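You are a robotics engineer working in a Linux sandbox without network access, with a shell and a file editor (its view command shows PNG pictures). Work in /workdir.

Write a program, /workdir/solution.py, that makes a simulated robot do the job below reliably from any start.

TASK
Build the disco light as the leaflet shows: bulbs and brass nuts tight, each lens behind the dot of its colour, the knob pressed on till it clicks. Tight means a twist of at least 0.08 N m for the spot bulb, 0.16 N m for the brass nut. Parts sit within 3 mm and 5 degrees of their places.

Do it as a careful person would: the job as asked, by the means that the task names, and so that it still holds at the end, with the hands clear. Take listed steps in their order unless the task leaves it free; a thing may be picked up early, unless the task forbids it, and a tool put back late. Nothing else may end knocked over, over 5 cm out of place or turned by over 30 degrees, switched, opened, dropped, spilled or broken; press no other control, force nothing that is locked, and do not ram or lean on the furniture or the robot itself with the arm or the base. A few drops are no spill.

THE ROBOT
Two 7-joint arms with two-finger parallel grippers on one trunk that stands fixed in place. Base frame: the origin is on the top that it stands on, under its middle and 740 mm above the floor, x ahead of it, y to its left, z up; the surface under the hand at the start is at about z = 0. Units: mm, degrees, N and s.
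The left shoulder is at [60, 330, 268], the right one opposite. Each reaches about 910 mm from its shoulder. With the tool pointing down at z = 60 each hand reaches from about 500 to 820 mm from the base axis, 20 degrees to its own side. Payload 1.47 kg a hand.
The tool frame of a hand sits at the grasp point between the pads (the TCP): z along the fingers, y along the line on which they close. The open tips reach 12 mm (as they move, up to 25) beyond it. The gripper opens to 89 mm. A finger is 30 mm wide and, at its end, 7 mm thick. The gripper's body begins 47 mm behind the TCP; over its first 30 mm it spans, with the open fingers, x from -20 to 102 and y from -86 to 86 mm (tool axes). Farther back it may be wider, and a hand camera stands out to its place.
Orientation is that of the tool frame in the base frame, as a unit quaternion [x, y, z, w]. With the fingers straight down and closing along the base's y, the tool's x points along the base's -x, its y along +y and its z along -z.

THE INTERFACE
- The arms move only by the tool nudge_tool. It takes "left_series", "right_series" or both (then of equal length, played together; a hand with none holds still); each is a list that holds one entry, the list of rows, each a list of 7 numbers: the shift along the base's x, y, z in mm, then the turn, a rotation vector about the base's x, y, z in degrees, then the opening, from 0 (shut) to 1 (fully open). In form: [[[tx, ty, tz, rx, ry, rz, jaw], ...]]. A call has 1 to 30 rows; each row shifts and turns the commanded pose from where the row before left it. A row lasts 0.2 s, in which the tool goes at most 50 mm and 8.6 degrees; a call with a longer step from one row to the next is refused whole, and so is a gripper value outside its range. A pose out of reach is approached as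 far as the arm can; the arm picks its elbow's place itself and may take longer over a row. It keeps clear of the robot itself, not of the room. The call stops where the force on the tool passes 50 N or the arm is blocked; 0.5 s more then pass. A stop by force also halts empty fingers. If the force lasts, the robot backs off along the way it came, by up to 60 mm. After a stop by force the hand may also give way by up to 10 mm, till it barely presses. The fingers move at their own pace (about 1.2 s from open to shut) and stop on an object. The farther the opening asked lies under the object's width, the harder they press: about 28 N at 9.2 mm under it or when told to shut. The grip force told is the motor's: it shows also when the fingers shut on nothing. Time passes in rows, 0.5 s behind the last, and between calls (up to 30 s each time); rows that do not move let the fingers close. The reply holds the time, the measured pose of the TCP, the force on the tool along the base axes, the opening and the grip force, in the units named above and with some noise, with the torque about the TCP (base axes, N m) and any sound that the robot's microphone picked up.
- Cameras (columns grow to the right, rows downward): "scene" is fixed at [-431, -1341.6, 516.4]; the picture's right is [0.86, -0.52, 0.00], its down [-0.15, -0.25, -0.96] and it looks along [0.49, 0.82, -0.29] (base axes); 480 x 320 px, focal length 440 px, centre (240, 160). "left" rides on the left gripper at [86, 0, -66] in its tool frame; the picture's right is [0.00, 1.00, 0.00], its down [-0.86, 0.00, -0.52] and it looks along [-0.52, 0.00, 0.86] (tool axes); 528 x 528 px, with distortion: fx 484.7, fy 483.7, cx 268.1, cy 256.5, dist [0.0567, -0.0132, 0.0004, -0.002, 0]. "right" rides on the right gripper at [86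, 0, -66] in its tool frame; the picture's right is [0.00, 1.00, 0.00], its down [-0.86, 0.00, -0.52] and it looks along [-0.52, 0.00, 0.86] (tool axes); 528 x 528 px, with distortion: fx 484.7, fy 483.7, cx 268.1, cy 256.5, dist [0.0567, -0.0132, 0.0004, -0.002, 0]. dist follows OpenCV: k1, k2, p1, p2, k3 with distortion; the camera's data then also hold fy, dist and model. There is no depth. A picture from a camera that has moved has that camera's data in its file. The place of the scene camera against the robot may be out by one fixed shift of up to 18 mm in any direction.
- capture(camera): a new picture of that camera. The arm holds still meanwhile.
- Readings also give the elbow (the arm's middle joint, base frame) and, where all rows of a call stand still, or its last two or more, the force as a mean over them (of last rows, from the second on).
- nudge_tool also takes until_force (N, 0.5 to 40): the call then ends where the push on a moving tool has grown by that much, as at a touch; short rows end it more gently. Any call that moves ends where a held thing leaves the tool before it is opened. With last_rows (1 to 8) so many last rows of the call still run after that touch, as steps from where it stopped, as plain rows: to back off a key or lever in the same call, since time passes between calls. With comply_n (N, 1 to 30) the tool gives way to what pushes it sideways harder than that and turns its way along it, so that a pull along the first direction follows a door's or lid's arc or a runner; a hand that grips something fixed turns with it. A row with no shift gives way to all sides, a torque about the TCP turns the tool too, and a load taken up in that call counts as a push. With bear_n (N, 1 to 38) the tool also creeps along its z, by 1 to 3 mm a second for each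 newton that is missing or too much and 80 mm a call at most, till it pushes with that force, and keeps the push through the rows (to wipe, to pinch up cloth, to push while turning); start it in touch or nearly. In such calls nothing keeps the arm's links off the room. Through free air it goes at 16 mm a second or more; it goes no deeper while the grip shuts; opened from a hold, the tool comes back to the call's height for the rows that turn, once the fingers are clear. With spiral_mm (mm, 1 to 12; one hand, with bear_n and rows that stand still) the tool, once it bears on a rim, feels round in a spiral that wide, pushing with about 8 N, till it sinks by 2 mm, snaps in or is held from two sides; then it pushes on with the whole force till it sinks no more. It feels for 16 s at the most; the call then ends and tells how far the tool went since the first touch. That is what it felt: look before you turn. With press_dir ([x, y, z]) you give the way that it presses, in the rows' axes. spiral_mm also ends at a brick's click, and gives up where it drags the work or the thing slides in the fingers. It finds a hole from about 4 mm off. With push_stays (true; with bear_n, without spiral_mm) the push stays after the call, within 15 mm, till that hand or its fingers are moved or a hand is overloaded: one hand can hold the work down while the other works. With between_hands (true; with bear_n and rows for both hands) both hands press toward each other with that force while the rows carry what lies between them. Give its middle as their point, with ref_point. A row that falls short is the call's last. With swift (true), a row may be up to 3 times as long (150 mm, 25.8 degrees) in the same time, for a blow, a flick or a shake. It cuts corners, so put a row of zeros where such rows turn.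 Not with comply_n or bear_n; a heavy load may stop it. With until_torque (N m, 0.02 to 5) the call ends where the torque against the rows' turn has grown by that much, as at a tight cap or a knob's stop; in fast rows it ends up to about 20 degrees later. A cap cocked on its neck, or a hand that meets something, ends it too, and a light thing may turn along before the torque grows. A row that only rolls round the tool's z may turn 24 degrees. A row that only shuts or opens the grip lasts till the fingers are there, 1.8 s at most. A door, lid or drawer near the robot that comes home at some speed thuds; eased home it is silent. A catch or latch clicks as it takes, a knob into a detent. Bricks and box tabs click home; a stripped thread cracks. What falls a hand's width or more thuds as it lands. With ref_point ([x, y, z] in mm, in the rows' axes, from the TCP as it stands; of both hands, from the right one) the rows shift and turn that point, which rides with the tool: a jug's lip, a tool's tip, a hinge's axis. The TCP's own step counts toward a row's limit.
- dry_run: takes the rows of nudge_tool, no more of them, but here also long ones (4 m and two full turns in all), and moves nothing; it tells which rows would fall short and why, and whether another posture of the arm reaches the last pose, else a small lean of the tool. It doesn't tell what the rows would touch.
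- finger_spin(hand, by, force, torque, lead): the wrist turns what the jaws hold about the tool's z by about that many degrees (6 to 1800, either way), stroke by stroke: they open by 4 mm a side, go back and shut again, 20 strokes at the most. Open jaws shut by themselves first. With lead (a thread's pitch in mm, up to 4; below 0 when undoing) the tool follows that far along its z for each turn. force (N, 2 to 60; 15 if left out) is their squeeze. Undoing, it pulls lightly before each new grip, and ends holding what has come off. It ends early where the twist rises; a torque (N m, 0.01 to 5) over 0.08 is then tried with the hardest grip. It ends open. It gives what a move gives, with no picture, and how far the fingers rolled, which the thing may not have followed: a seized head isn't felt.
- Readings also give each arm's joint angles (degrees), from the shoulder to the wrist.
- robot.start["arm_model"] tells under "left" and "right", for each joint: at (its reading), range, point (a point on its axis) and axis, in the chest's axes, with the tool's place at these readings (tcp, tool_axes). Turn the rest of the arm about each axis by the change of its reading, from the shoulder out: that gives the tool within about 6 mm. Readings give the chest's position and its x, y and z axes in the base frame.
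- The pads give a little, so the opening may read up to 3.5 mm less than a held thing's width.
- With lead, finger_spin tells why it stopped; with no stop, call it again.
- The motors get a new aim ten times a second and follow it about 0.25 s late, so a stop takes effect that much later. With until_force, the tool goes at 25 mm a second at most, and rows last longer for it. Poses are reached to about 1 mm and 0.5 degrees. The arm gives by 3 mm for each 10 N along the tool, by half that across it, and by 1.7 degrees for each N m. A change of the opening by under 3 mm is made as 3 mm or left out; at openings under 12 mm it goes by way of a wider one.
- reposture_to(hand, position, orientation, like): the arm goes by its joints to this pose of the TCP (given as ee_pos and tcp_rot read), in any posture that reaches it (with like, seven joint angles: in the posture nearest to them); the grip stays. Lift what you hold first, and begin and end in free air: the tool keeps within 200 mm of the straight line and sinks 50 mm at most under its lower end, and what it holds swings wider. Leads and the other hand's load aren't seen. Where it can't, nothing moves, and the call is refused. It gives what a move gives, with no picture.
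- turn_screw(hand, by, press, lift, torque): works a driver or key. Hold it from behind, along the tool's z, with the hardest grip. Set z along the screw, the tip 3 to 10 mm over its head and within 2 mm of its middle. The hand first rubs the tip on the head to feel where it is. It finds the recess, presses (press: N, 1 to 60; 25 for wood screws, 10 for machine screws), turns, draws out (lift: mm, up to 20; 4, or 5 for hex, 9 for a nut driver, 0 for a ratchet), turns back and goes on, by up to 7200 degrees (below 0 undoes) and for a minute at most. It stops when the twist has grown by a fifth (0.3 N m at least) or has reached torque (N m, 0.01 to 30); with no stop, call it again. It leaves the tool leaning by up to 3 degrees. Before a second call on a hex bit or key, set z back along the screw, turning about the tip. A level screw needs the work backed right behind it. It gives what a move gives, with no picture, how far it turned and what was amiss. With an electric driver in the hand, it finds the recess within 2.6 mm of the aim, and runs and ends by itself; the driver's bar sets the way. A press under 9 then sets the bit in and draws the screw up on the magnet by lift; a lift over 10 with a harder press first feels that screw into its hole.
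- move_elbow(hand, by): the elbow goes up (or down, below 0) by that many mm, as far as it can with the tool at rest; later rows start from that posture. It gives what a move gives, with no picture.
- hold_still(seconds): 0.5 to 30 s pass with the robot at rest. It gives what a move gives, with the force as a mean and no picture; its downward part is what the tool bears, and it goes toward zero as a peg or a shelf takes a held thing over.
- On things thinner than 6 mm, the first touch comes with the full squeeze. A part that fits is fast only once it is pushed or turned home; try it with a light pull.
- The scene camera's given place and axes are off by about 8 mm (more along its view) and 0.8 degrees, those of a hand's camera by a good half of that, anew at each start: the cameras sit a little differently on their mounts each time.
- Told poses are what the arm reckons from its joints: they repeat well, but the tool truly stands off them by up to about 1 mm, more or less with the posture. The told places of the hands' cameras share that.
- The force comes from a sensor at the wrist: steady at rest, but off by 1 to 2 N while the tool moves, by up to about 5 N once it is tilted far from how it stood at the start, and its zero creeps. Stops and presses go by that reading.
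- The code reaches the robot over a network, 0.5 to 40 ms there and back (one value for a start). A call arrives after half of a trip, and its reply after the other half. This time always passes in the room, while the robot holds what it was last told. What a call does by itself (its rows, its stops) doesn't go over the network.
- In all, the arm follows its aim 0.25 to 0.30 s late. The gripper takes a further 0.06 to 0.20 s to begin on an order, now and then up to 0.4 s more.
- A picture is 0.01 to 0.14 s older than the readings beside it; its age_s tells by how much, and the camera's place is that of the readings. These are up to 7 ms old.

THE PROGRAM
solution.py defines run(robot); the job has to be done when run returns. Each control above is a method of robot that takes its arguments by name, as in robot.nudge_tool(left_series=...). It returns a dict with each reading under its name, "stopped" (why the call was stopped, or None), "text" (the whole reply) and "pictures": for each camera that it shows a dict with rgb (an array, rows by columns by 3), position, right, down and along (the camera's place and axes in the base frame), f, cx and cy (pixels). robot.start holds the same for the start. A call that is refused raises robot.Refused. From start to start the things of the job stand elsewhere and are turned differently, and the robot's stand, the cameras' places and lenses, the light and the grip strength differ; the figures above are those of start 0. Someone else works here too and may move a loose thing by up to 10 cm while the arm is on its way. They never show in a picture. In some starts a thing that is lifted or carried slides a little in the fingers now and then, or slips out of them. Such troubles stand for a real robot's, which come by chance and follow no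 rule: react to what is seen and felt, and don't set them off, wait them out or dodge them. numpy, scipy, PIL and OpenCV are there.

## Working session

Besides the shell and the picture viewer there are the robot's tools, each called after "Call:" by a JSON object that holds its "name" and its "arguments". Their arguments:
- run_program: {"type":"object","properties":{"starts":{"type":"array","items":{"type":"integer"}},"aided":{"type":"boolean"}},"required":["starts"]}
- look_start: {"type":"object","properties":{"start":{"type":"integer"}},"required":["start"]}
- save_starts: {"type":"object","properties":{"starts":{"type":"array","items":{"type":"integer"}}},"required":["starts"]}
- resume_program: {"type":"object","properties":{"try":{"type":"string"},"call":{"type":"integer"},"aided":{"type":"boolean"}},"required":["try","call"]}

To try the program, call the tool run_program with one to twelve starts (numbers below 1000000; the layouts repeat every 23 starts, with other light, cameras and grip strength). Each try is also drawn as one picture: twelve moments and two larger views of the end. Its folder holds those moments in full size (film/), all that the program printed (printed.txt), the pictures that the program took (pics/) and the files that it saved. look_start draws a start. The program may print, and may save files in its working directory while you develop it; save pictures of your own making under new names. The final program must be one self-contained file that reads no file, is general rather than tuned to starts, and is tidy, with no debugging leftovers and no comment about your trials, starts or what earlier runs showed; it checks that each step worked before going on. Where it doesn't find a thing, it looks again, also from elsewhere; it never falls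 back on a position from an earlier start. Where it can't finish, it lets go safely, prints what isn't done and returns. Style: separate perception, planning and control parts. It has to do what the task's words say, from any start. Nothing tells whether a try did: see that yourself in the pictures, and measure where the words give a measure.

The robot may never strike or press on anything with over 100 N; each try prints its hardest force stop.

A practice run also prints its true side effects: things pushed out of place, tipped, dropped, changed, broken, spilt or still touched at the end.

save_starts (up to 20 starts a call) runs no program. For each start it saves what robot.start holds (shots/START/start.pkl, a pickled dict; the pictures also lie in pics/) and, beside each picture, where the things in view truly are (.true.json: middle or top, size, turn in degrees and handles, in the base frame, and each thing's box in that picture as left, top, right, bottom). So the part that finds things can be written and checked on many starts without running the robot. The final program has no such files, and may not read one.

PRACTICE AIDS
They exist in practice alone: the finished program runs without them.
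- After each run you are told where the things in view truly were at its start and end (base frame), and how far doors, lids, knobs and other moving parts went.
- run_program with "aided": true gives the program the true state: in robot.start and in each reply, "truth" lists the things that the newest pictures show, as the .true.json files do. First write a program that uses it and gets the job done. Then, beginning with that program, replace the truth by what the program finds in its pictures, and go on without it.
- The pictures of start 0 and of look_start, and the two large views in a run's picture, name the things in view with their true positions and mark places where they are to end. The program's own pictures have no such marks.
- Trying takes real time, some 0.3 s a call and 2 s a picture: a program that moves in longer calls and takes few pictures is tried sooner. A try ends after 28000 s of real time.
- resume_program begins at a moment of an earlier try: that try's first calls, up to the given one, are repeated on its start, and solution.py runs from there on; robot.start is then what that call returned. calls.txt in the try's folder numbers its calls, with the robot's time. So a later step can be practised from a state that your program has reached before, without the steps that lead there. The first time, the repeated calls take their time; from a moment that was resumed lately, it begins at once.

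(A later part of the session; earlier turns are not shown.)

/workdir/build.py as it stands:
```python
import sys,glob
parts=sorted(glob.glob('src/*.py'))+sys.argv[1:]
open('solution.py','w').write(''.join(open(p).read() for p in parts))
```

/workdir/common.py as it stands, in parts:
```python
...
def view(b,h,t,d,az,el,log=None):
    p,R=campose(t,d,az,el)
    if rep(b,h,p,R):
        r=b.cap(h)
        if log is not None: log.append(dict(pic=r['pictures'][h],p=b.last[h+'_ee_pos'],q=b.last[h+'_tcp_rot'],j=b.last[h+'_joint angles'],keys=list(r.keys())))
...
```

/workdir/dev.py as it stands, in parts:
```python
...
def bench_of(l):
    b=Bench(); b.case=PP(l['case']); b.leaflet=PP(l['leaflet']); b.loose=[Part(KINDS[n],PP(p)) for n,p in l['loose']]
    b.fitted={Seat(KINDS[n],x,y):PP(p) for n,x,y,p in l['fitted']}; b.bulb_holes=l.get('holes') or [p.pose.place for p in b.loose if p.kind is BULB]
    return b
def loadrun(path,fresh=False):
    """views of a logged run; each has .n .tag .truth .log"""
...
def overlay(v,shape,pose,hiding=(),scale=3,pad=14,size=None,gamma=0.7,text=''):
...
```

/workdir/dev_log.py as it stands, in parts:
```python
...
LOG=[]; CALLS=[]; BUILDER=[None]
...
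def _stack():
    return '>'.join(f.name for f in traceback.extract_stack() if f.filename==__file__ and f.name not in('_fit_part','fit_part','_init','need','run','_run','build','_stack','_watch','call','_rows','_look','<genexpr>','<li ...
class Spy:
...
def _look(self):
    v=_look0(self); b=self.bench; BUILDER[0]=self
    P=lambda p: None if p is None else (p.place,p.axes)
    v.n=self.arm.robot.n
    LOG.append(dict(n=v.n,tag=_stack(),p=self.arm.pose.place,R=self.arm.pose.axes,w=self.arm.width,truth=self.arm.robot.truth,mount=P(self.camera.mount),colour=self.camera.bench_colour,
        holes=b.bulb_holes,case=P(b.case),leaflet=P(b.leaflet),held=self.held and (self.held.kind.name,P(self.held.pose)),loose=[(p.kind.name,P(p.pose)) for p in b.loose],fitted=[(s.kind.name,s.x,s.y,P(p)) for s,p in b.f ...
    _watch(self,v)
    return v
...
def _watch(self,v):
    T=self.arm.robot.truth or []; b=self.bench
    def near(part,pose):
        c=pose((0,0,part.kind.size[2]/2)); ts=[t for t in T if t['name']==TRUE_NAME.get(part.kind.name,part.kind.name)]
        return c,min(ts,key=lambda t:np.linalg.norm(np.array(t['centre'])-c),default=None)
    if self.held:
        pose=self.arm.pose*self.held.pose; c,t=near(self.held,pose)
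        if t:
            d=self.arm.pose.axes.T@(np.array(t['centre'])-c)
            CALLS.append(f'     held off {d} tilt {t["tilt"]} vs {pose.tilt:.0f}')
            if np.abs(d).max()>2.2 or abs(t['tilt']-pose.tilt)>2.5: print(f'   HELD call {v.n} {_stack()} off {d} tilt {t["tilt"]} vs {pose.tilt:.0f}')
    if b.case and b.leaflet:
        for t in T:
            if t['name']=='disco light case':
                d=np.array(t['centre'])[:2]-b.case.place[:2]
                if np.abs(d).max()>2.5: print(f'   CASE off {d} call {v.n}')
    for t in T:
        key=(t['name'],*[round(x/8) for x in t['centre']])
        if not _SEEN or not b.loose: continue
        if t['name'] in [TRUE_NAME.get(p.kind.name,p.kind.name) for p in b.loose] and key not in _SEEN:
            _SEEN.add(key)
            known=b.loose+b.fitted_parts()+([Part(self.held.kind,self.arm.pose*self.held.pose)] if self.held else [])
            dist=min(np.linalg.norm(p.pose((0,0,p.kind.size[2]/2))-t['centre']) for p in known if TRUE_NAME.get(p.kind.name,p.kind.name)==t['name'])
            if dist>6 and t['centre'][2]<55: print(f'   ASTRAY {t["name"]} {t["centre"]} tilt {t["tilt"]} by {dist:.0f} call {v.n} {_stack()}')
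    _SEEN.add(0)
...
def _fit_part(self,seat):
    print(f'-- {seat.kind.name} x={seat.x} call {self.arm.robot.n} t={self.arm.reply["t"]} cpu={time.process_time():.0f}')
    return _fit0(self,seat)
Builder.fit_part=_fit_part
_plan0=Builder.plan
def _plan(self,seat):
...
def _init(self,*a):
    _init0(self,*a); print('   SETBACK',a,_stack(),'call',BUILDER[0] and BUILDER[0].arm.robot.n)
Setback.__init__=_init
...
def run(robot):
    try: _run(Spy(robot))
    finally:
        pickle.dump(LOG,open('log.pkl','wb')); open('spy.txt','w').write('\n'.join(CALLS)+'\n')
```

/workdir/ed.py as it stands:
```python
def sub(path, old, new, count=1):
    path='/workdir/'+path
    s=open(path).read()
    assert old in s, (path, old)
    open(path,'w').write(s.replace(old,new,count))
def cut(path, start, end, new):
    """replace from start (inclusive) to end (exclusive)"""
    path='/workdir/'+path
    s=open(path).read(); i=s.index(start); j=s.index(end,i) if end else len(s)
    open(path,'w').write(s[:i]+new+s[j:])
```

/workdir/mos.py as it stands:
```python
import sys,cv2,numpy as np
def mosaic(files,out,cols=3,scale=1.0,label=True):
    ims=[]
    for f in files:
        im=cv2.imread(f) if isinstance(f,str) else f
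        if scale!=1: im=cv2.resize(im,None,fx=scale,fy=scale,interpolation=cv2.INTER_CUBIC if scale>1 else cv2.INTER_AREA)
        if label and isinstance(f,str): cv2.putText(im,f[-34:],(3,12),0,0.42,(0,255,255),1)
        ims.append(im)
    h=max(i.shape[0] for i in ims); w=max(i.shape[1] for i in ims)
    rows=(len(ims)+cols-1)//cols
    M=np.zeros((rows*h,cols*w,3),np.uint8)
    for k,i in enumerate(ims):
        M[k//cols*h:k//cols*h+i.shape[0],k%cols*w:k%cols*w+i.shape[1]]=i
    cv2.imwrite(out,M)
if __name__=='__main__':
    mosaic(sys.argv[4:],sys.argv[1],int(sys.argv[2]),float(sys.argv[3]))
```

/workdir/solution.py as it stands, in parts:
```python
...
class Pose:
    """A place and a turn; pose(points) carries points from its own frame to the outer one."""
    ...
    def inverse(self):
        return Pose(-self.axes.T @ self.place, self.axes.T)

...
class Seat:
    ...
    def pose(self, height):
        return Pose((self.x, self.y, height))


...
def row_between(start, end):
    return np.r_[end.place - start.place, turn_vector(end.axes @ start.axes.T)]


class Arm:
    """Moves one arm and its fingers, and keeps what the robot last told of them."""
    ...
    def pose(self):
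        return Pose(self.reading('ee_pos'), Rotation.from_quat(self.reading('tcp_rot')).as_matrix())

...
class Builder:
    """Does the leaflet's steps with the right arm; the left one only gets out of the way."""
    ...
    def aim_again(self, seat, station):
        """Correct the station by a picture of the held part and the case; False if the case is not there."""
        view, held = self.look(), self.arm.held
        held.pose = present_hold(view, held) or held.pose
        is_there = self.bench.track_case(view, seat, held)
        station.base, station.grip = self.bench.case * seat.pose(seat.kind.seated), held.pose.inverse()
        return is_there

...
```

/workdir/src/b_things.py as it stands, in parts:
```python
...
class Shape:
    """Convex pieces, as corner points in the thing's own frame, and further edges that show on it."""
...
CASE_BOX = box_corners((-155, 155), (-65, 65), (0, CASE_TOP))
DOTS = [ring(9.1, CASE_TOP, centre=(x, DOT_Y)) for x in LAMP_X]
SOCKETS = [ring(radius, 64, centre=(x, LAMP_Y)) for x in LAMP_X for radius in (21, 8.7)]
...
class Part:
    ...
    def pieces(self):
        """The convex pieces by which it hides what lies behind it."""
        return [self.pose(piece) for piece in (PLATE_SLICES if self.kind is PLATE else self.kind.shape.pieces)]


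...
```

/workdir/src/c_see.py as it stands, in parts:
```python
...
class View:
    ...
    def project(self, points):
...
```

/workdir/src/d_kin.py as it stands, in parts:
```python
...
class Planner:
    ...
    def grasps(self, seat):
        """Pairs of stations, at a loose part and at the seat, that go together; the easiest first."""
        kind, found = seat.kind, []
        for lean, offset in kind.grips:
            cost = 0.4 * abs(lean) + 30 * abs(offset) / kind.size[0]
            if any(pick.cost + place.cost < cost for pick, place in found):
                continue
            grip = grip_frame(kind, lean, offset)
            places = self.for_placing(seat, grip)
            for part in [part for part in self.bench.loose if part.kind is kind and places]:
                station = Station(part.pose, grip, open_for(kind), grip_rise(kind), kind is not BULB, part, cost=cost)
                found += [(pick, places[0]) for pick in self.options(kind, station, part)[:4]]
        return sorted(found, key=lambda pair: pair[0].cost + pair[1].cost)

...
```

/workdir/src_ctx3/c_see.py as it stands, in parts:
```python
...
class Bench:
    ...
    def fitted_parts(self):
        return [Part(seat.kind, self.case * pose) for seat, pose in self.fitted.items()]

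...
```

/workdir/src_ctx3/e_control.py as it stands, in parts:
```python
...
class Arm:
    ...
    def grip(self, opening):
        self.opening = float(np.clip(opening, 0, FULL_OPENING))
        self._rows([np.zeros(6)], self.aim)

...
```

```bash
cd /workdir && python3 - <<'E'
from ed import *
sub('src/d_kin.py','30 * abs(offset)','45 * abs(offset)')
sub('dev_log.py',"'_look','<genexpr>'","'_look','_act','_ask','_glide','_go','<lambda>','<genexpr>'")
sub('dev_log.py','''            else:
                h=''','''            elif name=='dry_run':
                CALLS.append(f'{s.n} dry {_stack()} {rep["text"][:200]}')
                if 'fall short' in rep['text']: print('!',CALLS[-1])
            else:
                h=''')
sub('dev_log.py','''held=self.held and (self.held.kind.name,P(self.held.pose))''','''held=self.arm.held and (self.arm.held.kind.name,P(self.arm.held.pose)),seat=self.todo and (self.todo[0].kind.name,self.todo[0].x,self.todo[0].y)''')
s=open('dev_log.py').read()
s=s.replace('self.held','self.arm.held').replace('known=b.loose+b.fitted_parts()+','known=b.parts()+')
i=s.index('_plan0=Builder.plan'); j=s.index('_init0=')
s=s[:i]+'''_go0=Builder.go_over
def _go(self,options):
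    g=_go0(self,options); lean=np.degrees(np.arctan2(g.grip.axes[0,2],-g.grip.axes[2,2]))
    CALLS.append(f'     station {g.base.place} lean {lean:.0f} spin {g.spin} cost {g.cost:.0f}')
    if g.cost>35: print('   hard',self.todo[0].kind.name,_stack(),CALLS[-1])
    return g
Builder.go_over=_go
_hold0=present_hold
def present_hold(view,held):
    p=_hold0(view,held); d=None if p is None else row_between(Pose((0,0,0)),held.pose.inverse()*p)
    CALLS.append(f'     hold {d}')
    if d is None or np.abs(d).max()>1.5: print(f'   hold {held.kind.name} call {view.n} {d}')
    return p
'''+s[j:]
s=s.replace('''    print(f'-- {seat.kind.name} x={seat.x} call {self.arm.robot.n} t={self.arm.reply["t"]} cpu={time.process_time():.0f}')
''','''    CALLS.append(f'-- {seat.kind.name} x={seat.x} call {self.arm.robot.n} t={self.arm.reply["t"]} cpu={time.process_time():.0f}')
''')
s=s.replace("print('   SETBACK',a,_stack(),'call',BUILDER[0] and BUILDER[0].arm.robot.n)","CALLS.append(f'   SETBACK {a} {_stack()} call {BUILDER[0] and BUILDER[0].arm.robot.n}'); print(CALLS[-1])")
s=s.replace("    finally:\n","    finally:\n        print('end cpu',round(time.process_time()),'pictures',len(LOG))\n")
open('dev_log.py','w').write(s)
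E
python3 build.py dev_log.py && python3 -m pyflakes solution.py | head; python3 -c "import solution"
```

```text
python3.13: No module named pyflakes
```

Call:
{"name": "run_program", "arguments": {"starts": [17,10,22,3,5,0], "aided": true}}

```text
start 17: the program ran to its end; ended at 1323 s after 556 calls; force stops 0; side effects: none; picture: runs/026_start17/film.png
truly, at the start (base frame, mm): disco light case middle [285.0, -250.0, 73.0], turned -80.0 degrees; lamp barrel middle [394.0, -476.0, 38.0], turned -3.0 degrees; red lens middle [195.0, -595.0, 14.0], turned 19.0 degrees; lamp barrel middle [404.0, -555.0, 38.0], turned 24.0 degrees; green lens middle [275.0, -474.0, 14.0], turned 6.0 degrees; lamp barrel middle [362.0, -675.0, 38.0], turned -7.0 degrees; blue lens middle [320.0, -559.0, 14.0], turned 13.0 degrees; front plate middle [334.0, 99.0, 16.0], turned -96.0 degrees; spot bulb middle [157.0, 96.0, 38.0], turned 9.0 degrees; spot bulb middle [166.0, 37.0, 38.0], turned 9.0 degrees; spot bulb middle [175.0, -22.0, 38.0], turned 9.0 degrees; brass nut middle [114.0, -450.0, 8.0], turned -1.0 degrees; brass nut middle [84.0, -540.0, 8.0], turned -17.0 degrees; speed knob middle [156.0, -326.0, 10.0], turned 12.0 degrees; leaflet middle [580.0, -131.0, 133.0], turned -107.0 degrees; plate rest middle [334.0, 99.0, 7.0], turned -96.0 degrees
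truly, at the end (base frame, mm): disco light case middle [285.0, -250.0, 73.0], turned -80.0 degrees; lamp barrel middle [292.0, -173.0, 88.0], turned 72.0 degrees; red lens middle [292.0, -173.0, 132.0], turned 107.0 degrees; lamp barrel middle [305.0, -246.0, 88.0], turned 112.0 degrees; green lens middle [305.0, -246.0, 132.0], turned 51.0 degrees; lamp barrel middle [318.0, -320.0, 88.0], turned 22.0 degrees; blue lens middle [318.0, -320.0, 132.0], turned 51.0 degrees; front plate middle [304.0, -247.0, 131.0], turned -80.0 degrees; brass nut middle [328.0, -379.0, 141.0], turned 24.0 degrees; brass nut middle [281.0, -113.0, 141.0], turned -24.0 degrees; speed knob middle [250.0, -294.0, 62.0], turned 20.0 degrees
   CASE off [-3.13  0.05] call 34
   CASE off [-3.13  0.05] call 36
   CASE off [-3.13  0.05] call 38
   CASE off [-3.13  0.05] call 40
   CASE off [-3.13  0.05] call 42
   CASE off [-3.13  0.05] call 44
   CASE off [-3.13  0.05] call 46
   hard knob fetch      station [ 156.4  -325.98    0.  ] lean 25 spin 0 cost 139
   SETBACK ('the hand was stopped on its way',) press_home>withdraw>move call 75
   HELD call 342 put_on>aim_again off [-0.05 -0.14  5.84] tilt 0 vs 0
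   hold blue lens call 342 [-0.    0.   -6.35  0.    0.   -0.  ]
! 540 t=1287.2 finge screw_down>screw p=[329.0, -379.6, 161.6] F=[0.2, -0.6, 0.4] w=35.6 g=0.0 q=[-31, -38, 20, 159, 14, 58, 65] {'fingers rolled': 679.0, 'strokes': 6} it turns too hard, or the strokes slip, at about 0.22 N m
end cpu 128 pictures 106

start 10: the program ran to its end; ended at 1383 s after 643 calls; force stops 0; side effects: none; picture: runs/026_start10/film.png
truly, at the start (base frame, mm): disco light case middle [334.0, -255.0, 73.0], turned -99.0 degrees; lamp barrel middle [352.0, -470.0, 38.0], turned 4.0 degrees; red lens middle [191.0, -531.0, 14.0], turned 24.0 degrees; lamp barrel middle [375.0, -560.0, 38.0], turned -4.0 degrees; green lens middle [275.0, -465.0, 14.0], turned 0.0 degrees; lamp barrel middle [404.0, -665.0, 38.0], turned -2.0 degrees; blue lens middle [291.0, -543.0, 14.0], turned 1.0 degrees; spot bulb middle [141.0, -11.0, 38.0], turned 6.0 degrees; brass nut middle [103.0, -491.0, 8.0], turned 28.0 degrees; brass nut middle [206.0, -599.0, 8.0], turned 39.0 degrees; speed knob middle [156.0, -338.0, 10.0], turned 27.0 degrees; leaflet middle [560.0, -292.0, 133.0], turned -94.0 degrees; bulb block middle [148.0, -71.0, 13.0], turned -84.0 degrees
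truly, at the end (base frame, mm): disco light case middle [334.0, -255.0, 73.0], turned -99.0 degrees; lamp barrel middle [366.0, -184.0, 88.0], turned 65.0 degrees; red lens middle [365.0, -184.0, 132.0], turned 116.0 degrees; lamp barrel middle [342.0, -332.0, 88.0], turned 53.0 degrees; green lens middle [353.0, -258.0, 132.0], turned 38.0 degrees; lamp barrel middle [354.0, -258.0, 88.0], turned 78.0 degrees; blue lens middle [342.0, -332.0, 132.0], turned 49.0 degrees; front plate middle [354.0, -257.0, 131.0], turned -98.0 degrees; brass nut middle [317.0, -403.0, 142.0], turned 81.0 degrees; speed knob middle [286.0, -286.0, 62.0], turned 38.0 degrees
   CASE off [ 6.22 -0.97] call 33
   CASE off [ 6.22 -0.97] call 35
   CASE off [ 6.22 -0.97] call 37
   CASE off [ 6.22 -0.97] call 39
   CASE off [ 6.22 -0.97] call 41
   CASE off [ 6.22 -0.97] call 43
   CASE off [ 6.22 -0.97] call 45
   hard knob fetch      station [ 156.31 -338.48    0.  ] lean 25 spin 0 cost 100
   SETBACK ('the hand was stopped on its way',) press_home>withdraw>move call 75
   CASE off [2.7 9.9] call 491
   CASE off [2.7 9.9] call 496
   SETBACK ('the hand met something on its way to the nut',) screw_down call 507
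   CASE off [2.7 9.9] call 514
   CASE off [2.7 9.9] call 516
   CASE off [2.7 9.9] call 518
   CASE off [2.7 9.9] call 520
   CASE off [2.7 9.9] call 522
   CASE off [2.7 9.9] call 525
   CASE off [2.7 9.9] call 528
   CASE off [2.7 9.9] call 531
   CASE off [2.7 9.9] call 534
   CASE off [2.7 9.9] call 536
   CASE off [2.7 9.9] call 539
   SETBACK ('the nut is not to be seen',) fetch call 539
   SETBACK ('the case is not to be seen',) survey call 564
   SETBACK ('the case is not to be seen',) survey call 591
   SETBACK ('the case is not to be seen',) survey call 616
   SETBACK ('the case is not to be seen',) survey call 641
Stopped: the case is not to be seen
Not done: nut
end cpu 238 pictures 161

start 22: the program ran to its end; ended at 1273 s after 520 calls; force stops 0; side effects: none; picture: runs/026_start22/film.png
truly, at the start (base frame, mm): disco light case middle [203.0, -202.0, 73.0], turned -87.0 degrees; lamp barrel middle [320.0, -425.0, 38.0], turned -7.0 degrees; red lens middle [191.0, -586.0, 14.0], turned -22.0 degrees; lamp barrel middle [307.0, -510.0, 38.0], turned 4.0 degrees; green lens middle [341.0, -332.0, 14.0], turned 11.0 degrees; lamp barrel middle [392.0, -588.0, 38.0], turned 26.0 degrees; blue lens middle [209.0, -468.0, 14.0], turned 6.0 degrees; front plate middle [316.0, 169.0, 16.0], turned -104.0 degrees; spot bulb middle [165.0, 142.0, 38.0], turned 6.0 degrees; spot bulb middle [172.0, 82.0, 38.0], turned 6.0 degrees; spot bulb middle [179.0, 22.0, 38.0], turned 6.0 degrees; brass nut middle [149.0, -492.0, 8.0], turned 13.0 degrees; brass nut middle [59.0, -498.0, 8.0], turned 27.0 degrees; speed knob middle [135.0, -398.0, 10.0], turned -10.0 degrees; leaflet middle [539.0, -267.0, 133.0], turned -82.0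 degrees; plate rest middle [316.0, 169.0, 7.0], turned -104.0 degrees
truly, at the end (base frame, mm): disco light case middle [203.0, -203.0, 73.0], turned -87.0 degrees; lamp barrel middle [227.0, -277.0, 88.0], turned 62.0 degrees; green lens middle [223.0, -203.0, 132.0], turned 59.0 degrees; lamp barrel middle [223.0, -202.0, 88.0], turned 112.0 degrees; blue lens middle [226.0, -278.0, 132.0], turned 68.0 degrees; front plate middle [223.0, -203.0, 131.0], turned -87.0 degrees; brass nut middle [230.0, -336.0, 141.0], turned 65.0 degrees
   CASE off [2.44 3.21] call 32
   CASE off [2.44 3.21] call 34
   CASE off [2.44 3.21] call 36
   CASE off [2.44 3.21] call 38
   CASE off [2.44 3.21] call 40
   CASE off [2.44 3.21] call 42
   CASE off [2.44 3.21] call 44
   hard knob fetch      station [ 134.42 -398.63    0.  ] lean 27 spin 0 cost 37
   hard bulb screw_down      station [ 226.56 -276.54   59.49] lean 0 spin 0 cost 36
   hard bulb screw_down      station [ 226.56 -276.54   53.85] lean 0 spin 0 cost 36
! 505 t=1237.1 finge screw_down>screw p=[229.9, -335.9, 164.8] F=[-0.1, -0.5, -0.6] w=35.6 g=0.0 q=[-28, -74, 23, 173, 23, 82, 72] {'fingers rolled': 670.0, 'strokes': 6} it turns too hard, or the strokes slip, at about 0.21 N m
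end cpu 92 pictures 96

start 3: the program ran to its end; ended at 1237 s after 514 calls; force stops 0; side effects: none; picture: runs/026_start3/film.png
truly, at the start (base frame, mm): disco light case middle [335.0, -248.0, 73.0], turned -81.0 degrees; lamp barrel middle [373.0, -465.0, 38.0], turned 17.0 degrees; red lens middle [300.0, -618.0, 14.0], turned -3.0 degrees; lamp barrel middle [426.0, -569.0, 38.0], turned 1.0 degrees; green lens middle [184.0, -345.0, 14.0], turned 15.0 degrees; lamp barrel middle [377.0, -645.0, 38.0], turned -20.0 degrees; blue lens middle [280.0, -510.0, 14.0], turned 3.0 degrees; front plate middle [374.0, 116.0, 16.0], turned -82.0 degrees; spot bulb middle [157.0, 53.0, 38.0], turned 17.0 degrees; spot bulb middle [175.0, -5.0, 38.0], turned 17.0 degrees; spot bulb middle [192.0, -62.0, 38.0], turned 17.0 degrees; brass nut middle [112.0, -447.0, 8.0], turned -31.0 degrees; brass nut middle [126.0, -512.0, 8.0], turned 22.0 degrees; speed knob middle [241.0, -450.0, 10.0], turned 20.0 degrees; leaflet middle [569.0, -179.0, 133.0], turned -94.0 degrees; plate rest middle [374.0, 116.0, 7.0], turned -82.0 degrees
truly, at the end (base frame, mm): disco light case middle [335.0, -248.0, 73.0], turned -80.0 degrees; lamp barrel middle [355.0, -245.0, 88.0], turned 94.0 degrees; red lens middle [342.0, -171.0, 132.0], turned 71.0 degrees; lamp barrel middle [343.0, -171.0, 88.0], turned 88.0 degrees; green lens middle [355.0, -245.0, 132.0], turned 61.0 degrees; lamp barrel middle [368.0, -319.0, 88.0], turned 4.0 degrees; blue lens middle [367.0, -319.0, 132.0], turned 51.0 degrees; front plate middle [355.0, -246.0, 131.0], turned -80.0 degrees; speed knob middle [300.0, -292.0, 62.0], turned 64.0 degrees
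   CASE off [ 0.7  -2.59] call 33
   CASE off [ 0.7  -2.59] call 35
   CASE off [ 0.7  -2.59] call 37
   CASE off [ 0.7  -2.59] call 39
   CASE off [ 0.7  -2.59] call 41
   CASE off [ 0.7  -2.59] call 43
   CASE off [ 0.7  -2.59] call 45
end cpu 90 pictures 96

start 5: the program ran to its end; ended at 1324 s after 644 calls; force stops 0; side effects: none; picture: runs/026_start5/film.png
truly, at the start (base frame, mm): disco light case middle [317.0, -252.0, 73.0], turned -79.0 degrees; lamp barrel middle [401.0, -469.0, 38.0], turned -6.0 degrees; red lens middle [234.0, -669.0, 14.0], turned 33.0 degrees; lamp barrel middle [372.0, -552.0, 38.0], turned 16.0 degrees; green lens middle [162.0, -375.0, 14.0], turned 26.0 degrees; lamp barrel middle [462.0, -641.0, 38.0], turned 9.0 degrees; blue lens middle [286.0, -499.0, 14.0], turned 11.0 degrees; front plate middle [437.0, 100.0, 16.0], turned -84.0 degrees; spot bulb middle [122.0, 92.0, 38.0], turned 16.0 degrees; spot bulb middle [138.0, 34.0, 38.0], turned 16.0 degrees; spot bulb middle [154.0, -24.0, 38.0], turned 16.0 degrees; brass nut middle [169.0, -512.0, 8.0], turned 34.0 degrees; brass nut middle [179.0, -576.0, 8.0], turned 2.0 degrees; speed knob middle [199.0, -454.0, 10.0], turned 20.0 degrees; plate rest middle [437.0, 100.0, 7.0], turned -84.0 degrees; bulb block middle [138.0, 34.0, 13.0], turned -74.0 degrees
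truly, at the end (base frame, mm): disco light case middle [317.0, -251.0, 73.0], turned -79.0 degrees; lamp barrel middle [322.0, -174.0, 88.0], turned 72.0 degrees; red lens middle [322.0, -174.0, 132.0], turned 125.0 degrees; lamp barrel middle [350.0, -321.0, 88.0], turned 33.0 degrees; green lens middle [337.0, -247.0, 132.0], turned 76.0 degrees; lamp barrel middle [337.0, -247.0, 88.0], turned 102.0 degrees; blue lens middle [350.0, -322.0, 132.0], turned 43.0 degrees; front plate middle [337.0, -247.0, 131.0], turned -79.0 degrees; brass nut middle [170.0, -513.0, 8.0], turned 34.0 degrees; brass nut middle [310.0, -115.0, 141.0], turned 33.0 degrees; speed knob middle [283.0, -296.0, 62.0], turned 75.0 degrees
   CASE off [-3.68 -3.32] call 32
   CASE off [-3.68 -3.32] call 34
   CASE off [-3.68 -3.32] call 36
   CASE off [-3.68 -3.32] call 38
   CASE off [-3.68 -3.32] call 40
   CASE off [-3.68 -3.32] call 42
   CASE off [-3.68 -3.32] call 44
   SETBACK ('the hand was stopped on its way',) press_home>withdraw>move call 77
   HELD call 181 put_on>aim_again off [0.17 0.19 9.59] tilt 1 vs 0
   hold bulb call 181 [-0.  -0.  -9.5 -0.   0.   0. ]
   HELD call 363 fetch off [ 2.23  0.29 -0.41] tilt 0 vs 0
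   HELD call 418 put_on>aim_again off [0.18 0.07 6.11] tilt 0 vs 0
   hold front plate call 418 [-0.    0.   -5.92  0.   -0.   -0.  ]
   SETBACK ('the case is not where it was',) put_on call 505
   SETBACK ('the case is not to be seen',) survey call 540
   SETBACK ('the case is not to be seen',) survey call 564
   SETBACK ('the case is not to be seen',) survey call 590
   SETBACK ('the case is not to be seen',) survey call 616
   SETBACK ('the case is not to be seen',) survey call 643
Stopped: the case is not to be seen
Not done: nut
end cpu 228 pictures 159

start 0: the program ran to its end; ended at 1440 s after 592 calls; force stops 0; side effects: none; picture: runs/026_start0/film.png
truly, at the start (base frame, mm): disco light case middle [256.0, -249.0, 73.0], turned -87.0 degrees; lamp barrel middle [375.0, -472.0, 38.0], turned -12.0 degrees; red lens middle [169.0, -585.0, 14.0], turned -22.0 degrees; lamp barrel middle [471.0, -552.0, 38.0], turned 29.0 degrees; green lens middle [275.0, -475.0, 14.0], turned 1.0 degrees; lamp barrel middle [371.0, -630.0, 38.0], turned 21.0 degrees; blue lens middle [283.0, -555.0, 14.0], turned -1.0 degrees; front plate middle [234.0, 118.0, 16.0], turned -78.0 degrees; spot bulb middle [112.0, 4.0, 38.0], turned 5.0 degrees; spot bulb middle [118.0, -56.0, 38.0], turned 5.0 degrees; brass nut middle [168.0, -454.0, 8.0], turned -29.0 degrees; brass nut middle [159.0, -513.0, 8.0], turned -34.0 degrees; speed knob middle [139.0, -398.0, 10.0], turned 12.0 degrees; leaflet middle [527.0, -147.0, 133.0], turned -85.0 degrees; plate rest middle [234.0, 118.0, 7.0], turned -78.0 degrees; bulb block middle [118.0, -56.0, 13.0], turned -85.0 degrees
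truly, at the end (base frame, mm): disco light case middle [257.0, -249.0, 73.0], turned -87.0 degrees; lamp barrel middle [272.0, -173.0, 88.0], turned 61.0 degrees; red lens middle [272.0, -173.0, 132.0], turned 94.0 degrees; lamp barrel middle [281.0, -323.0, 88.0], turned 31.0 degrees; green lens middle [277.0, -248.0, 132.0], turned 54.0 degrees; lamp barrel middle [276.0, -248.0, 88.0], turned 105.0 degrees; blue lens middle [281.0, -323.0, 132.0], turned 49.0 degrees; front plate middle [277.0, -249.0, 131.0], turned -87.0 degrees; brass nut middle [285.0, -382.0, 141.0], turned -125.0 degrees; brass nut middle [269.0, -113.0, 141.0], turned -67.0 degrees; speed knob middle [217.0, -289.0, 62.0], turned 72.0 degrees
   SETBACK ('the hand was stopped on its way',) press_home>withdraw>move call 78
   ASTRAY lamp barrel [401.0, -557.0, 38.0] tilt 0 by 70 call 255 fetch
   SETBACK ('the barrel is not where it was',) fetch call 255
end cpu 169 pictures 119
```

```bash
cd /workdir && sed -i 's/    if b.case and b.leaflet:/    if b.case and self.camera.is_calibrated:/' dev_log.py; grep -n -B9 -A2 "SETBACK" runs/026_start17/spy.txt | cut -c1-250; awk '/^-- nut/{c++} c==1' runs/026_start10/spy.txt | head -60 | cut -c1-230
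```

```text
76-68 t=129.6 nudge put_on>withdraw>move p=[292.1, -286.6, 183.9] F=[0.0, 0.1, -0.1] w=30.8 g=0.2 q=[10, -22, 1, 144, 0, 82, 0]  
77-69 t=130.9 nudge press_home>open_to p=[292.3, -286.6, 183.9] F=[-0.2, 0.2, 0.0] w=0.0 g=21.8 q=[10, -22, 1, 144, 0, 82, 0]  
78-70 t=132.8 repos press_home>go_over>travel>swing p=[265.8, -291.4, 191.0] F=[0.2, 0.1, -0.1] w=0.0 g=21.6 q=[10, -39, 0, 155, 0, 79, 0]  
79-71 dry press_home>go_over>reaches every row is in reach
80-     station [ 251.21 -294.06   53.25] lean 15 spin 270 cost 6
81-72 t=136.8 nudge press_home>descend>feel p=[243.6, -294.9, 110.1] F=[0.1, 0.2, 0.1] w=0.0 g=21.8 q=[10, -36, 1, 168, 1, 64, 0]  
82-73 t=138.9 nudge press_home>descend>feel p=[243.9, -294.5, 100.0] F=[0.0, -0.3, 1.5] w=0.0 g=20.9 q=[10, -35, 1, 168, 1, 61, 0]  stopped in row 8 (right hand): the force on the tool changed by as much as was asked; the commanded pose now lies on t
83-74 t=142.5 nudge press_home>press p=[245.7, -294.5, 98.6] F=[-4.6, 0.7, 19.3] w=0.0 g=20.9 q=[10, -34, 1, 168, 1, 60, 0] {'heard': 'snap'} 
84-75 t=143.2 nudge press_home>withdraw>move p=[243.7, -295.1, 102.2] F=[-0.1, -0.1, -0.1] w=0.0 g=21.2 q=[10, -35, 1, 168, 1, 62, 0]  
85:   SETBACK ('the hand was stopped on its way',) press_home>withdraw>move call 75
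86-76 t=144.6 nudge free_hand>open_to p=[243.7, -294.9, 102.1] F=[0.0, -0.1, -0.1] w=30.8 g=0.0 q=[10, -35, 1, 168, 1, 62, 0]  
87-77 t=145.3 nudge free_hand>withdraw>move p=[243.5, -295.0, 108.7] F=[0.1, -0.1, 0.0] w=30.8 g=0.0 q=[10, -36, 1, 168, 1, 64, 0]  
-- nut x=-135 call 409 t=841.7 cpu=117
410 t=843.1 nudge fetch>open_to p=[353.7, -256.8, 256.2] F=[-0.9, -0.1, 0.5] w=33.3 g=0.2 q=[15, -35, -1, 143, -1, 71, -66]  
411 t=846.8 repos fetch>go_over>travel>swing p=[344.2, -455.0, 198.9] F=[-1.1, -0.2, 0.4] w=33.3 g=0.1 q=[-23, -30, 0, 150, 0, 60, -33]  
412 t=848.4 repos fetch>go_over>travel>swing p=[205.3, -599.3, 144.2] F=[-0.8, -0.1, 0.6] w=33.3 g=0.1 q=[-62, -26, 0, 156, 0, 50, 0]  
413 dry fetch>go_over>reaches every row is in reach
     station [ 205.72 -599.38    0.  ] lean 0 spin 0 cost 9
414 capture fetch>look
415 t=852.6 nudge fetch>descend>feel p=[205.8, -598.9, 59.5] F=[-1.0, -0.4, 0.5] w=33.3 g=0.2 q=[-61, -11, 0, 162, 0, 30, 0]  
416 capture fetch>look
417 t=853.5 nudge fetch>descend>move p=[205.8, -599.0, 59.7] F=[-0.9, -0.4, 0.4] w=33.3 g=0.2 q=[-61, -12, 0, 162, 0, 30, 0]  
418 t=855.4 nudge fetch>descend>feel p=[206.0, -599.6, 29.6] F=[-0.7, -0.2, 0.3] w=33.3 g=0.0 q=[-61, -4, 0, 162, 0, 22, 0]  
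419 t=856.6 nudge fetch>clasp>open_to p=[206.0, -599.6, 29.5] F=[-0.8, -0.1, 0.2] w=23.7 g=21.7 q=[-61, -4, 0, 162, 0, 22, 0]  
420 capture fetch>look
     held off [-0.49 -0.31  0.57] tilt 0 vs 0
421 t=857.4 nudge fetch>withdraw>move p=[206.2, -599.8, 59.3] F=[-0.9, -0.3, 0.3] w=23.7 g=21.9 q=[-61, -11, -1, 162, 0, 30, 0]  
422 t=858.6 nudge fetch>withdraw>move p=[205.6, -599.3, 143.8] F=[-0.8, -0.3, -0.2] w=23.7 g=22.1 q=[-60, -26, -1, 156, -1, 50, 1]  
423 t=860.7 repos put_on>go_over>travel>swing p=[395.7, -416.0, 204.9] F=[-0.9, -0.1, -0.1] w=23.7 g=21.6 q=[-14, -22, -1, 143, 0, 60, -8]  
424 t=862.5 repos put_on>go_over>travel>swing p=[375.6, -125.1, 268.8] F=[-0.5, -0.1, -0.4] w=23.7 g=22.3 q=[32, -19, 1, 130, 0, 70, -18]  
425 dry put_on>go_over>reaches every row is in reach
     station [ 375.77 -125.25  139.68] lean 0 spin 330 cost 1
426 capture put_on>aim_again>look
     held off [-0.45 -0.56  0.68] tilt 0 vs 0
     hold [-0.    0.   -0.01 -0.   -0.   -0.  ]
427 t=863.4 nudge put_on>descend>move p=[374.3, -125.5, 269.3] F=[-0.9, -0.2, -0.1] w=23.7 g=22.0 q=[32, -20, 1, 130, 0, 70, -18]  
428 t=867.6 nudge put_on>descend>feel p=[374.4, -125.3, 183.9] F=[-0.9, -0.1, 0.0] w=23.7 g=21.9 q=[31, -15, 2, 140, 0, 55, -18]  
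429 capture put_on>aim_again>look
     held off [-0.94  0.1  -0.23] tilt 0 vs 0
     hold [ 0.   -0.   -0.03 -0.    0.   -0.  ]
430 t=868.5 nudge put_on>set_down>descend>move p=[373.4, -125.8, 185.2] F=[-0.7, -0.2, -0.1] w=23.7 g=21.7 q=[32, -15, 2, 140, 0, 55, -18]  
431 t=871.2 nudge put_on>set_down>descend>feel p=[374.3, -124.8, 168.1] F=[-0.4, 0.6, 0.9] w=23.0 g=22.0 q=[31, -14, 2, 142, 0, 52, -18]  stopped in row 10 (right hand): the force on the tool changed by as much as was asked; the c
432 t=872.4 nudge put_on>open_to p=[373.5, -125.6, 168.1] F=[-0.8, 0.0, 0.5] w=33.6 g=0.1 q=[31, -14, 2, 142, 0, 52, -18]  
433 t=873.2 nudge put_on>withdraw>move p=[373.4, -125.2, 184.6] F=[-1.0, -0.5, 0.2] w=33.6 g=0.1 q=[31, -15, 2, 140, 0, 55, -18]  
434 t=874.4 nudge put_on>withdraw>move p=[373.3, -125.5, 269.4] F=[-0.9, -0.3, 0.3] w=33.6 g=0.0 q=[31, -20, 2, 130, 1, 70, -18]  
435 t=875.1 nudge screw_down>open_to p=[373.4, -125.8, 269.4] F=[-0.8, -0.5, 0.3] w=33.6 g=0.0 q=[31, -20, 2, 130, 0, 70, -18]  
436 t=877.5 repos screw_down>go_over>travel>swing p=[373.9, -125.0, 284.9] F=[-1.0, -0.1, 0.3] w=33.6 g=0.1 q=[33, -20, 0, 128, 0, 72, -78]  
437 dry screw_down>go_over>reaches every row is in reach
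     station [ 373.61 -125.3   140.58] lean 0 spin 30 cost 20
438 t=881.6 nudge screw_down>descend>feel p=[374.1, -125.4, 199.4] F=[-0.9, -0.4, 0.2] w=33.6 g=0.0 q=[33, -16, 0, 139, 0, 57, -78]  
439 t=883.4 nudge screw_down>descend>feel p=[373.9, -125.4, 169.8] F=[-0.8, -0.3, 0.4] w=33.6 g=0.1 q=[33, -14, 0, 142, 0, 52, -78]  
440 t=924.4 finge screw_down>screw p=[374.4, -125.3, 168.0] F=[-1.2, -0.3, 0.2] w=35.5 g=0.1 q=[8, -15, 24, 142, 8, 52, 96] {'fingers rolled': 720.0, 'strokes': 5} 
441 t=925.7 nudge screw_down>screw>open_to p=[374.4, -125.3, 168.0] F=[-1.3, -0.3, 0.0] w=32.3 g=0.0 q=[8, -15, 24, 142, 8, 52, 96]  
442 t=926.7 nudge screw_down>withdraw>move p=[374.4, -125.0, 199.4] F=[-1.1, -0.5, 0.1] w=32.3 g=0.0 q=[8, -18, 23, 139, 8, 58, 96]  
443 t=927.9 nudge screw_down>withdraw>move p=[374.0, -124.8, 284.1] F=[-1.2, -0.3, 0.0] w=32.3 g=0.1 q=[8, -22, 21, 128, 8, 73, 95]  
444 t=928.6 nudge screw_down>open_to p=[373.9, -124.7, 284.5] F=[-1.2, -0.3, 0.2] w=32.3 g=0.1 q=[8, -22, 21, 128, 8, 73, 95]  
445 t=933.4 repos screw_down>go_over>travel>swing p=[373.7, -125.4, 282.4] F=[-1.2, -0.3, 0.3] w=32.3 g=0.1 q=[35, -20, -2, 128, 0, 72, -77]  
446 dry screw_down>go_over>reaches every row is in reach
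     station [ 373.61 -125.3   138.58] lean 0 spin 30 cost 20
447 t=937.4 nudge screw_down>descend>feel p=[373.3, -125.6, 197.0] F=[-1.1, -0.3, 0.2] w=32.3 g=0.1 q=[35, -16, -2, 139, 0, 57, -77]  
448 t=939.1 nudge screw_down>descend>feel p=[373.6, -125.4, 167.8] F=[-1.2, -0.4, 0.3] w=32.3 g=0.1 q=[35, -14, -2, 142, 0, 52, -78]  
449 t=980.1 finge screw_down>screw p=[374.2, -124.7, 165.8] F=[-1.2, -0.6, 0.0] w=35.5 g=0.0 q=[9, -14, 23, 142, 7, 52, 96] {'fingers rolled': 720.0, 'strokes': 5} 
450 t=980.9 nudge screw_down>screw>open_to p=[374.2, -124.7, 165.8] F=[-1.3, -0.7, 0.0] w=32.3 g=0.0 q=[9, -14, 23, 142, 7, 52, 96]  
451 t=981.9 nudge screw_down>withdraw>move p=[374.0, -124.8, 197.8] F=[-1.2, -0.6, 0.0] w=32.3 g=0.1 q=[10, -17, 22, 139, 8, 58, 96]  
452 t=983.0 nudge screw_down>withdraw>move p=[374.2, -124.2, 282.5] F=[-1.4, -0.4, -0.2] w=32.3 g=0.1 q=[9, -21, 21, 128, 8, 73, 95]  
453 t=983.8 nudge screw_down>open_to p=[374.1, -124.2, 282.5] F=[-1.3, -0.4, -0.1] w=32.3 g=0.0 q=[9, -21, 21, 128, 8, 73, 95]  
454 t=988.5 repos screw_down>go_over>travel>swing p=[373.6, -125.6, 280.2] F=[-1.2, -0.3, 0.3] w=32.3 g=0.0 q=[33, -20, 0, 128, 0, 72, -78]  
455 dry screw_down>go_over>reaches every row is in reach
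     station [ 373.61 -125.3   136.58] lean 0 spin 30 cost 20
456 t=992.5 nudge screw_down>descend>feel p=[373.8, -125.4, 195.1] F=[-1.2, -0.6, -0.1] w=32.3 g=0.1 q=[33, -16, 0, 139, 0, 57, -78]  
457 t=994.3 nudge screw_down>descend>feel p=[373.6, -125.4, 165.5] F=[-1.3, -0.7, 0.4] w=32.3 g=0.1 q=[33, -14, 0, 142, 0, 52, -78]  
458 t=1035.8 finge screw_down>screw p=[374.1, -124.6, 163.6] F=[-1.3, -0.5, 0.3] w=35.5 g=0.0 q=[8, -14, 24, 142, 7, 52, 97] {'fingers rolled': 720.0, 'strokes': 5} 
```

```bash
cd /workdir && cat > t.py <<'E'
exec(open('dev.py').read())
IM=[]
for r,ns in (('026_start10',(487,491)),('026_start5',(505,))):
    V,cam=loadrun(r)
    for i,v in enumerate(V):
        if v.n in range(min(ns)-3,max(ns)+1) and 'put_on' in v.tag:
            b=bench_of(v.log)
            marks=[place(mark) for seat,place in b.fitted.items() for mark in seat.kind.shape.pieces+seat.kind.shape.marks]
            hid=[pc for s,p in b.fitted.items() for pc in Part(s.kind,b.case*p).pieces()]+Part(v.held.kind,v.tool*v.held.pose).pieces()
            IM.append(overlay(v,Shape([],DOTS+SOCKETS+marks),b.case,hid,pad=600,scale=1.2))
mosaic(IM,'v/a.png',2,1)
E
python3 t.py
```

```text
(no output)
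```

View /workdir/v/a.png

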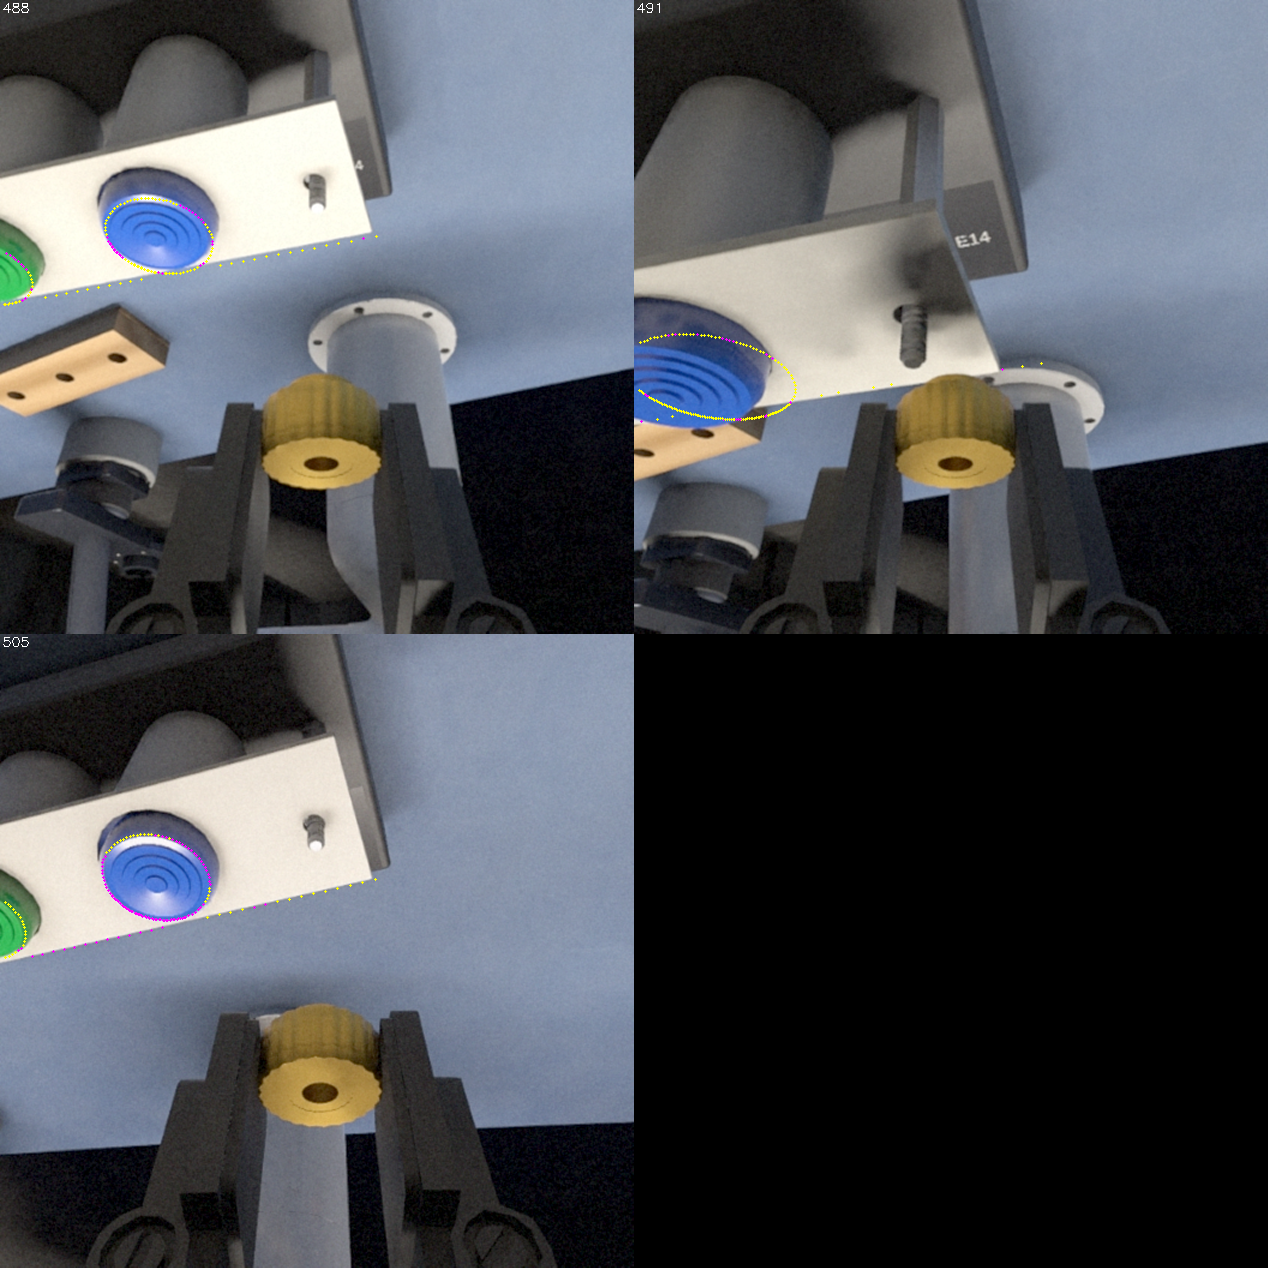

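```bash
cd /workdir && cat > t.py <<'E'
exec(open('dev.py').read())
IM=[]
V,cam=loadrun('026_start5')
def crop(v,pose,pt,shape,half=26,scale=6):
    c=v.project(pose(np.array(pt,float))); lo=(c-half).astype(int)
    if (lo<0).any() or (lo+2*half>528).any(): return
    im=(255*(v.rgb[lo[1]:lo[1]+2*half,lo[0]:lo[0]+2*half,::-1]/255)**0.6).astype('u1'); im=cv2.resize(im,None,fx=scale,fy=scale,interpolation=cv2.INTER_CUBIC)
    P=CASE_BOX
    for a,b in itertools.combinations(P,2):
        if (a!=b).sum()==1:
            for s in v.project(pose(np.linspace(a,b,int(np.linalg.norm(a-b)/2)))): cv2.circle(im,tuple(np.round((s-lo+0.5)*scale-0.5).astype(int).tolist()),1,(0,255,255),-1)
    IM.append(im)
b=bench_of(V[19].log)
for v in V[11:18]:
    for sx in (-155,155):
        for sy in (-65,65):
            for z in (50,0): crop(v,b.case,(sx,sy,z),None)
print(len(IM)); mosaic(IM[:16],'v/a.png',4,1)
E
python3 t.py
```

```text
22
```

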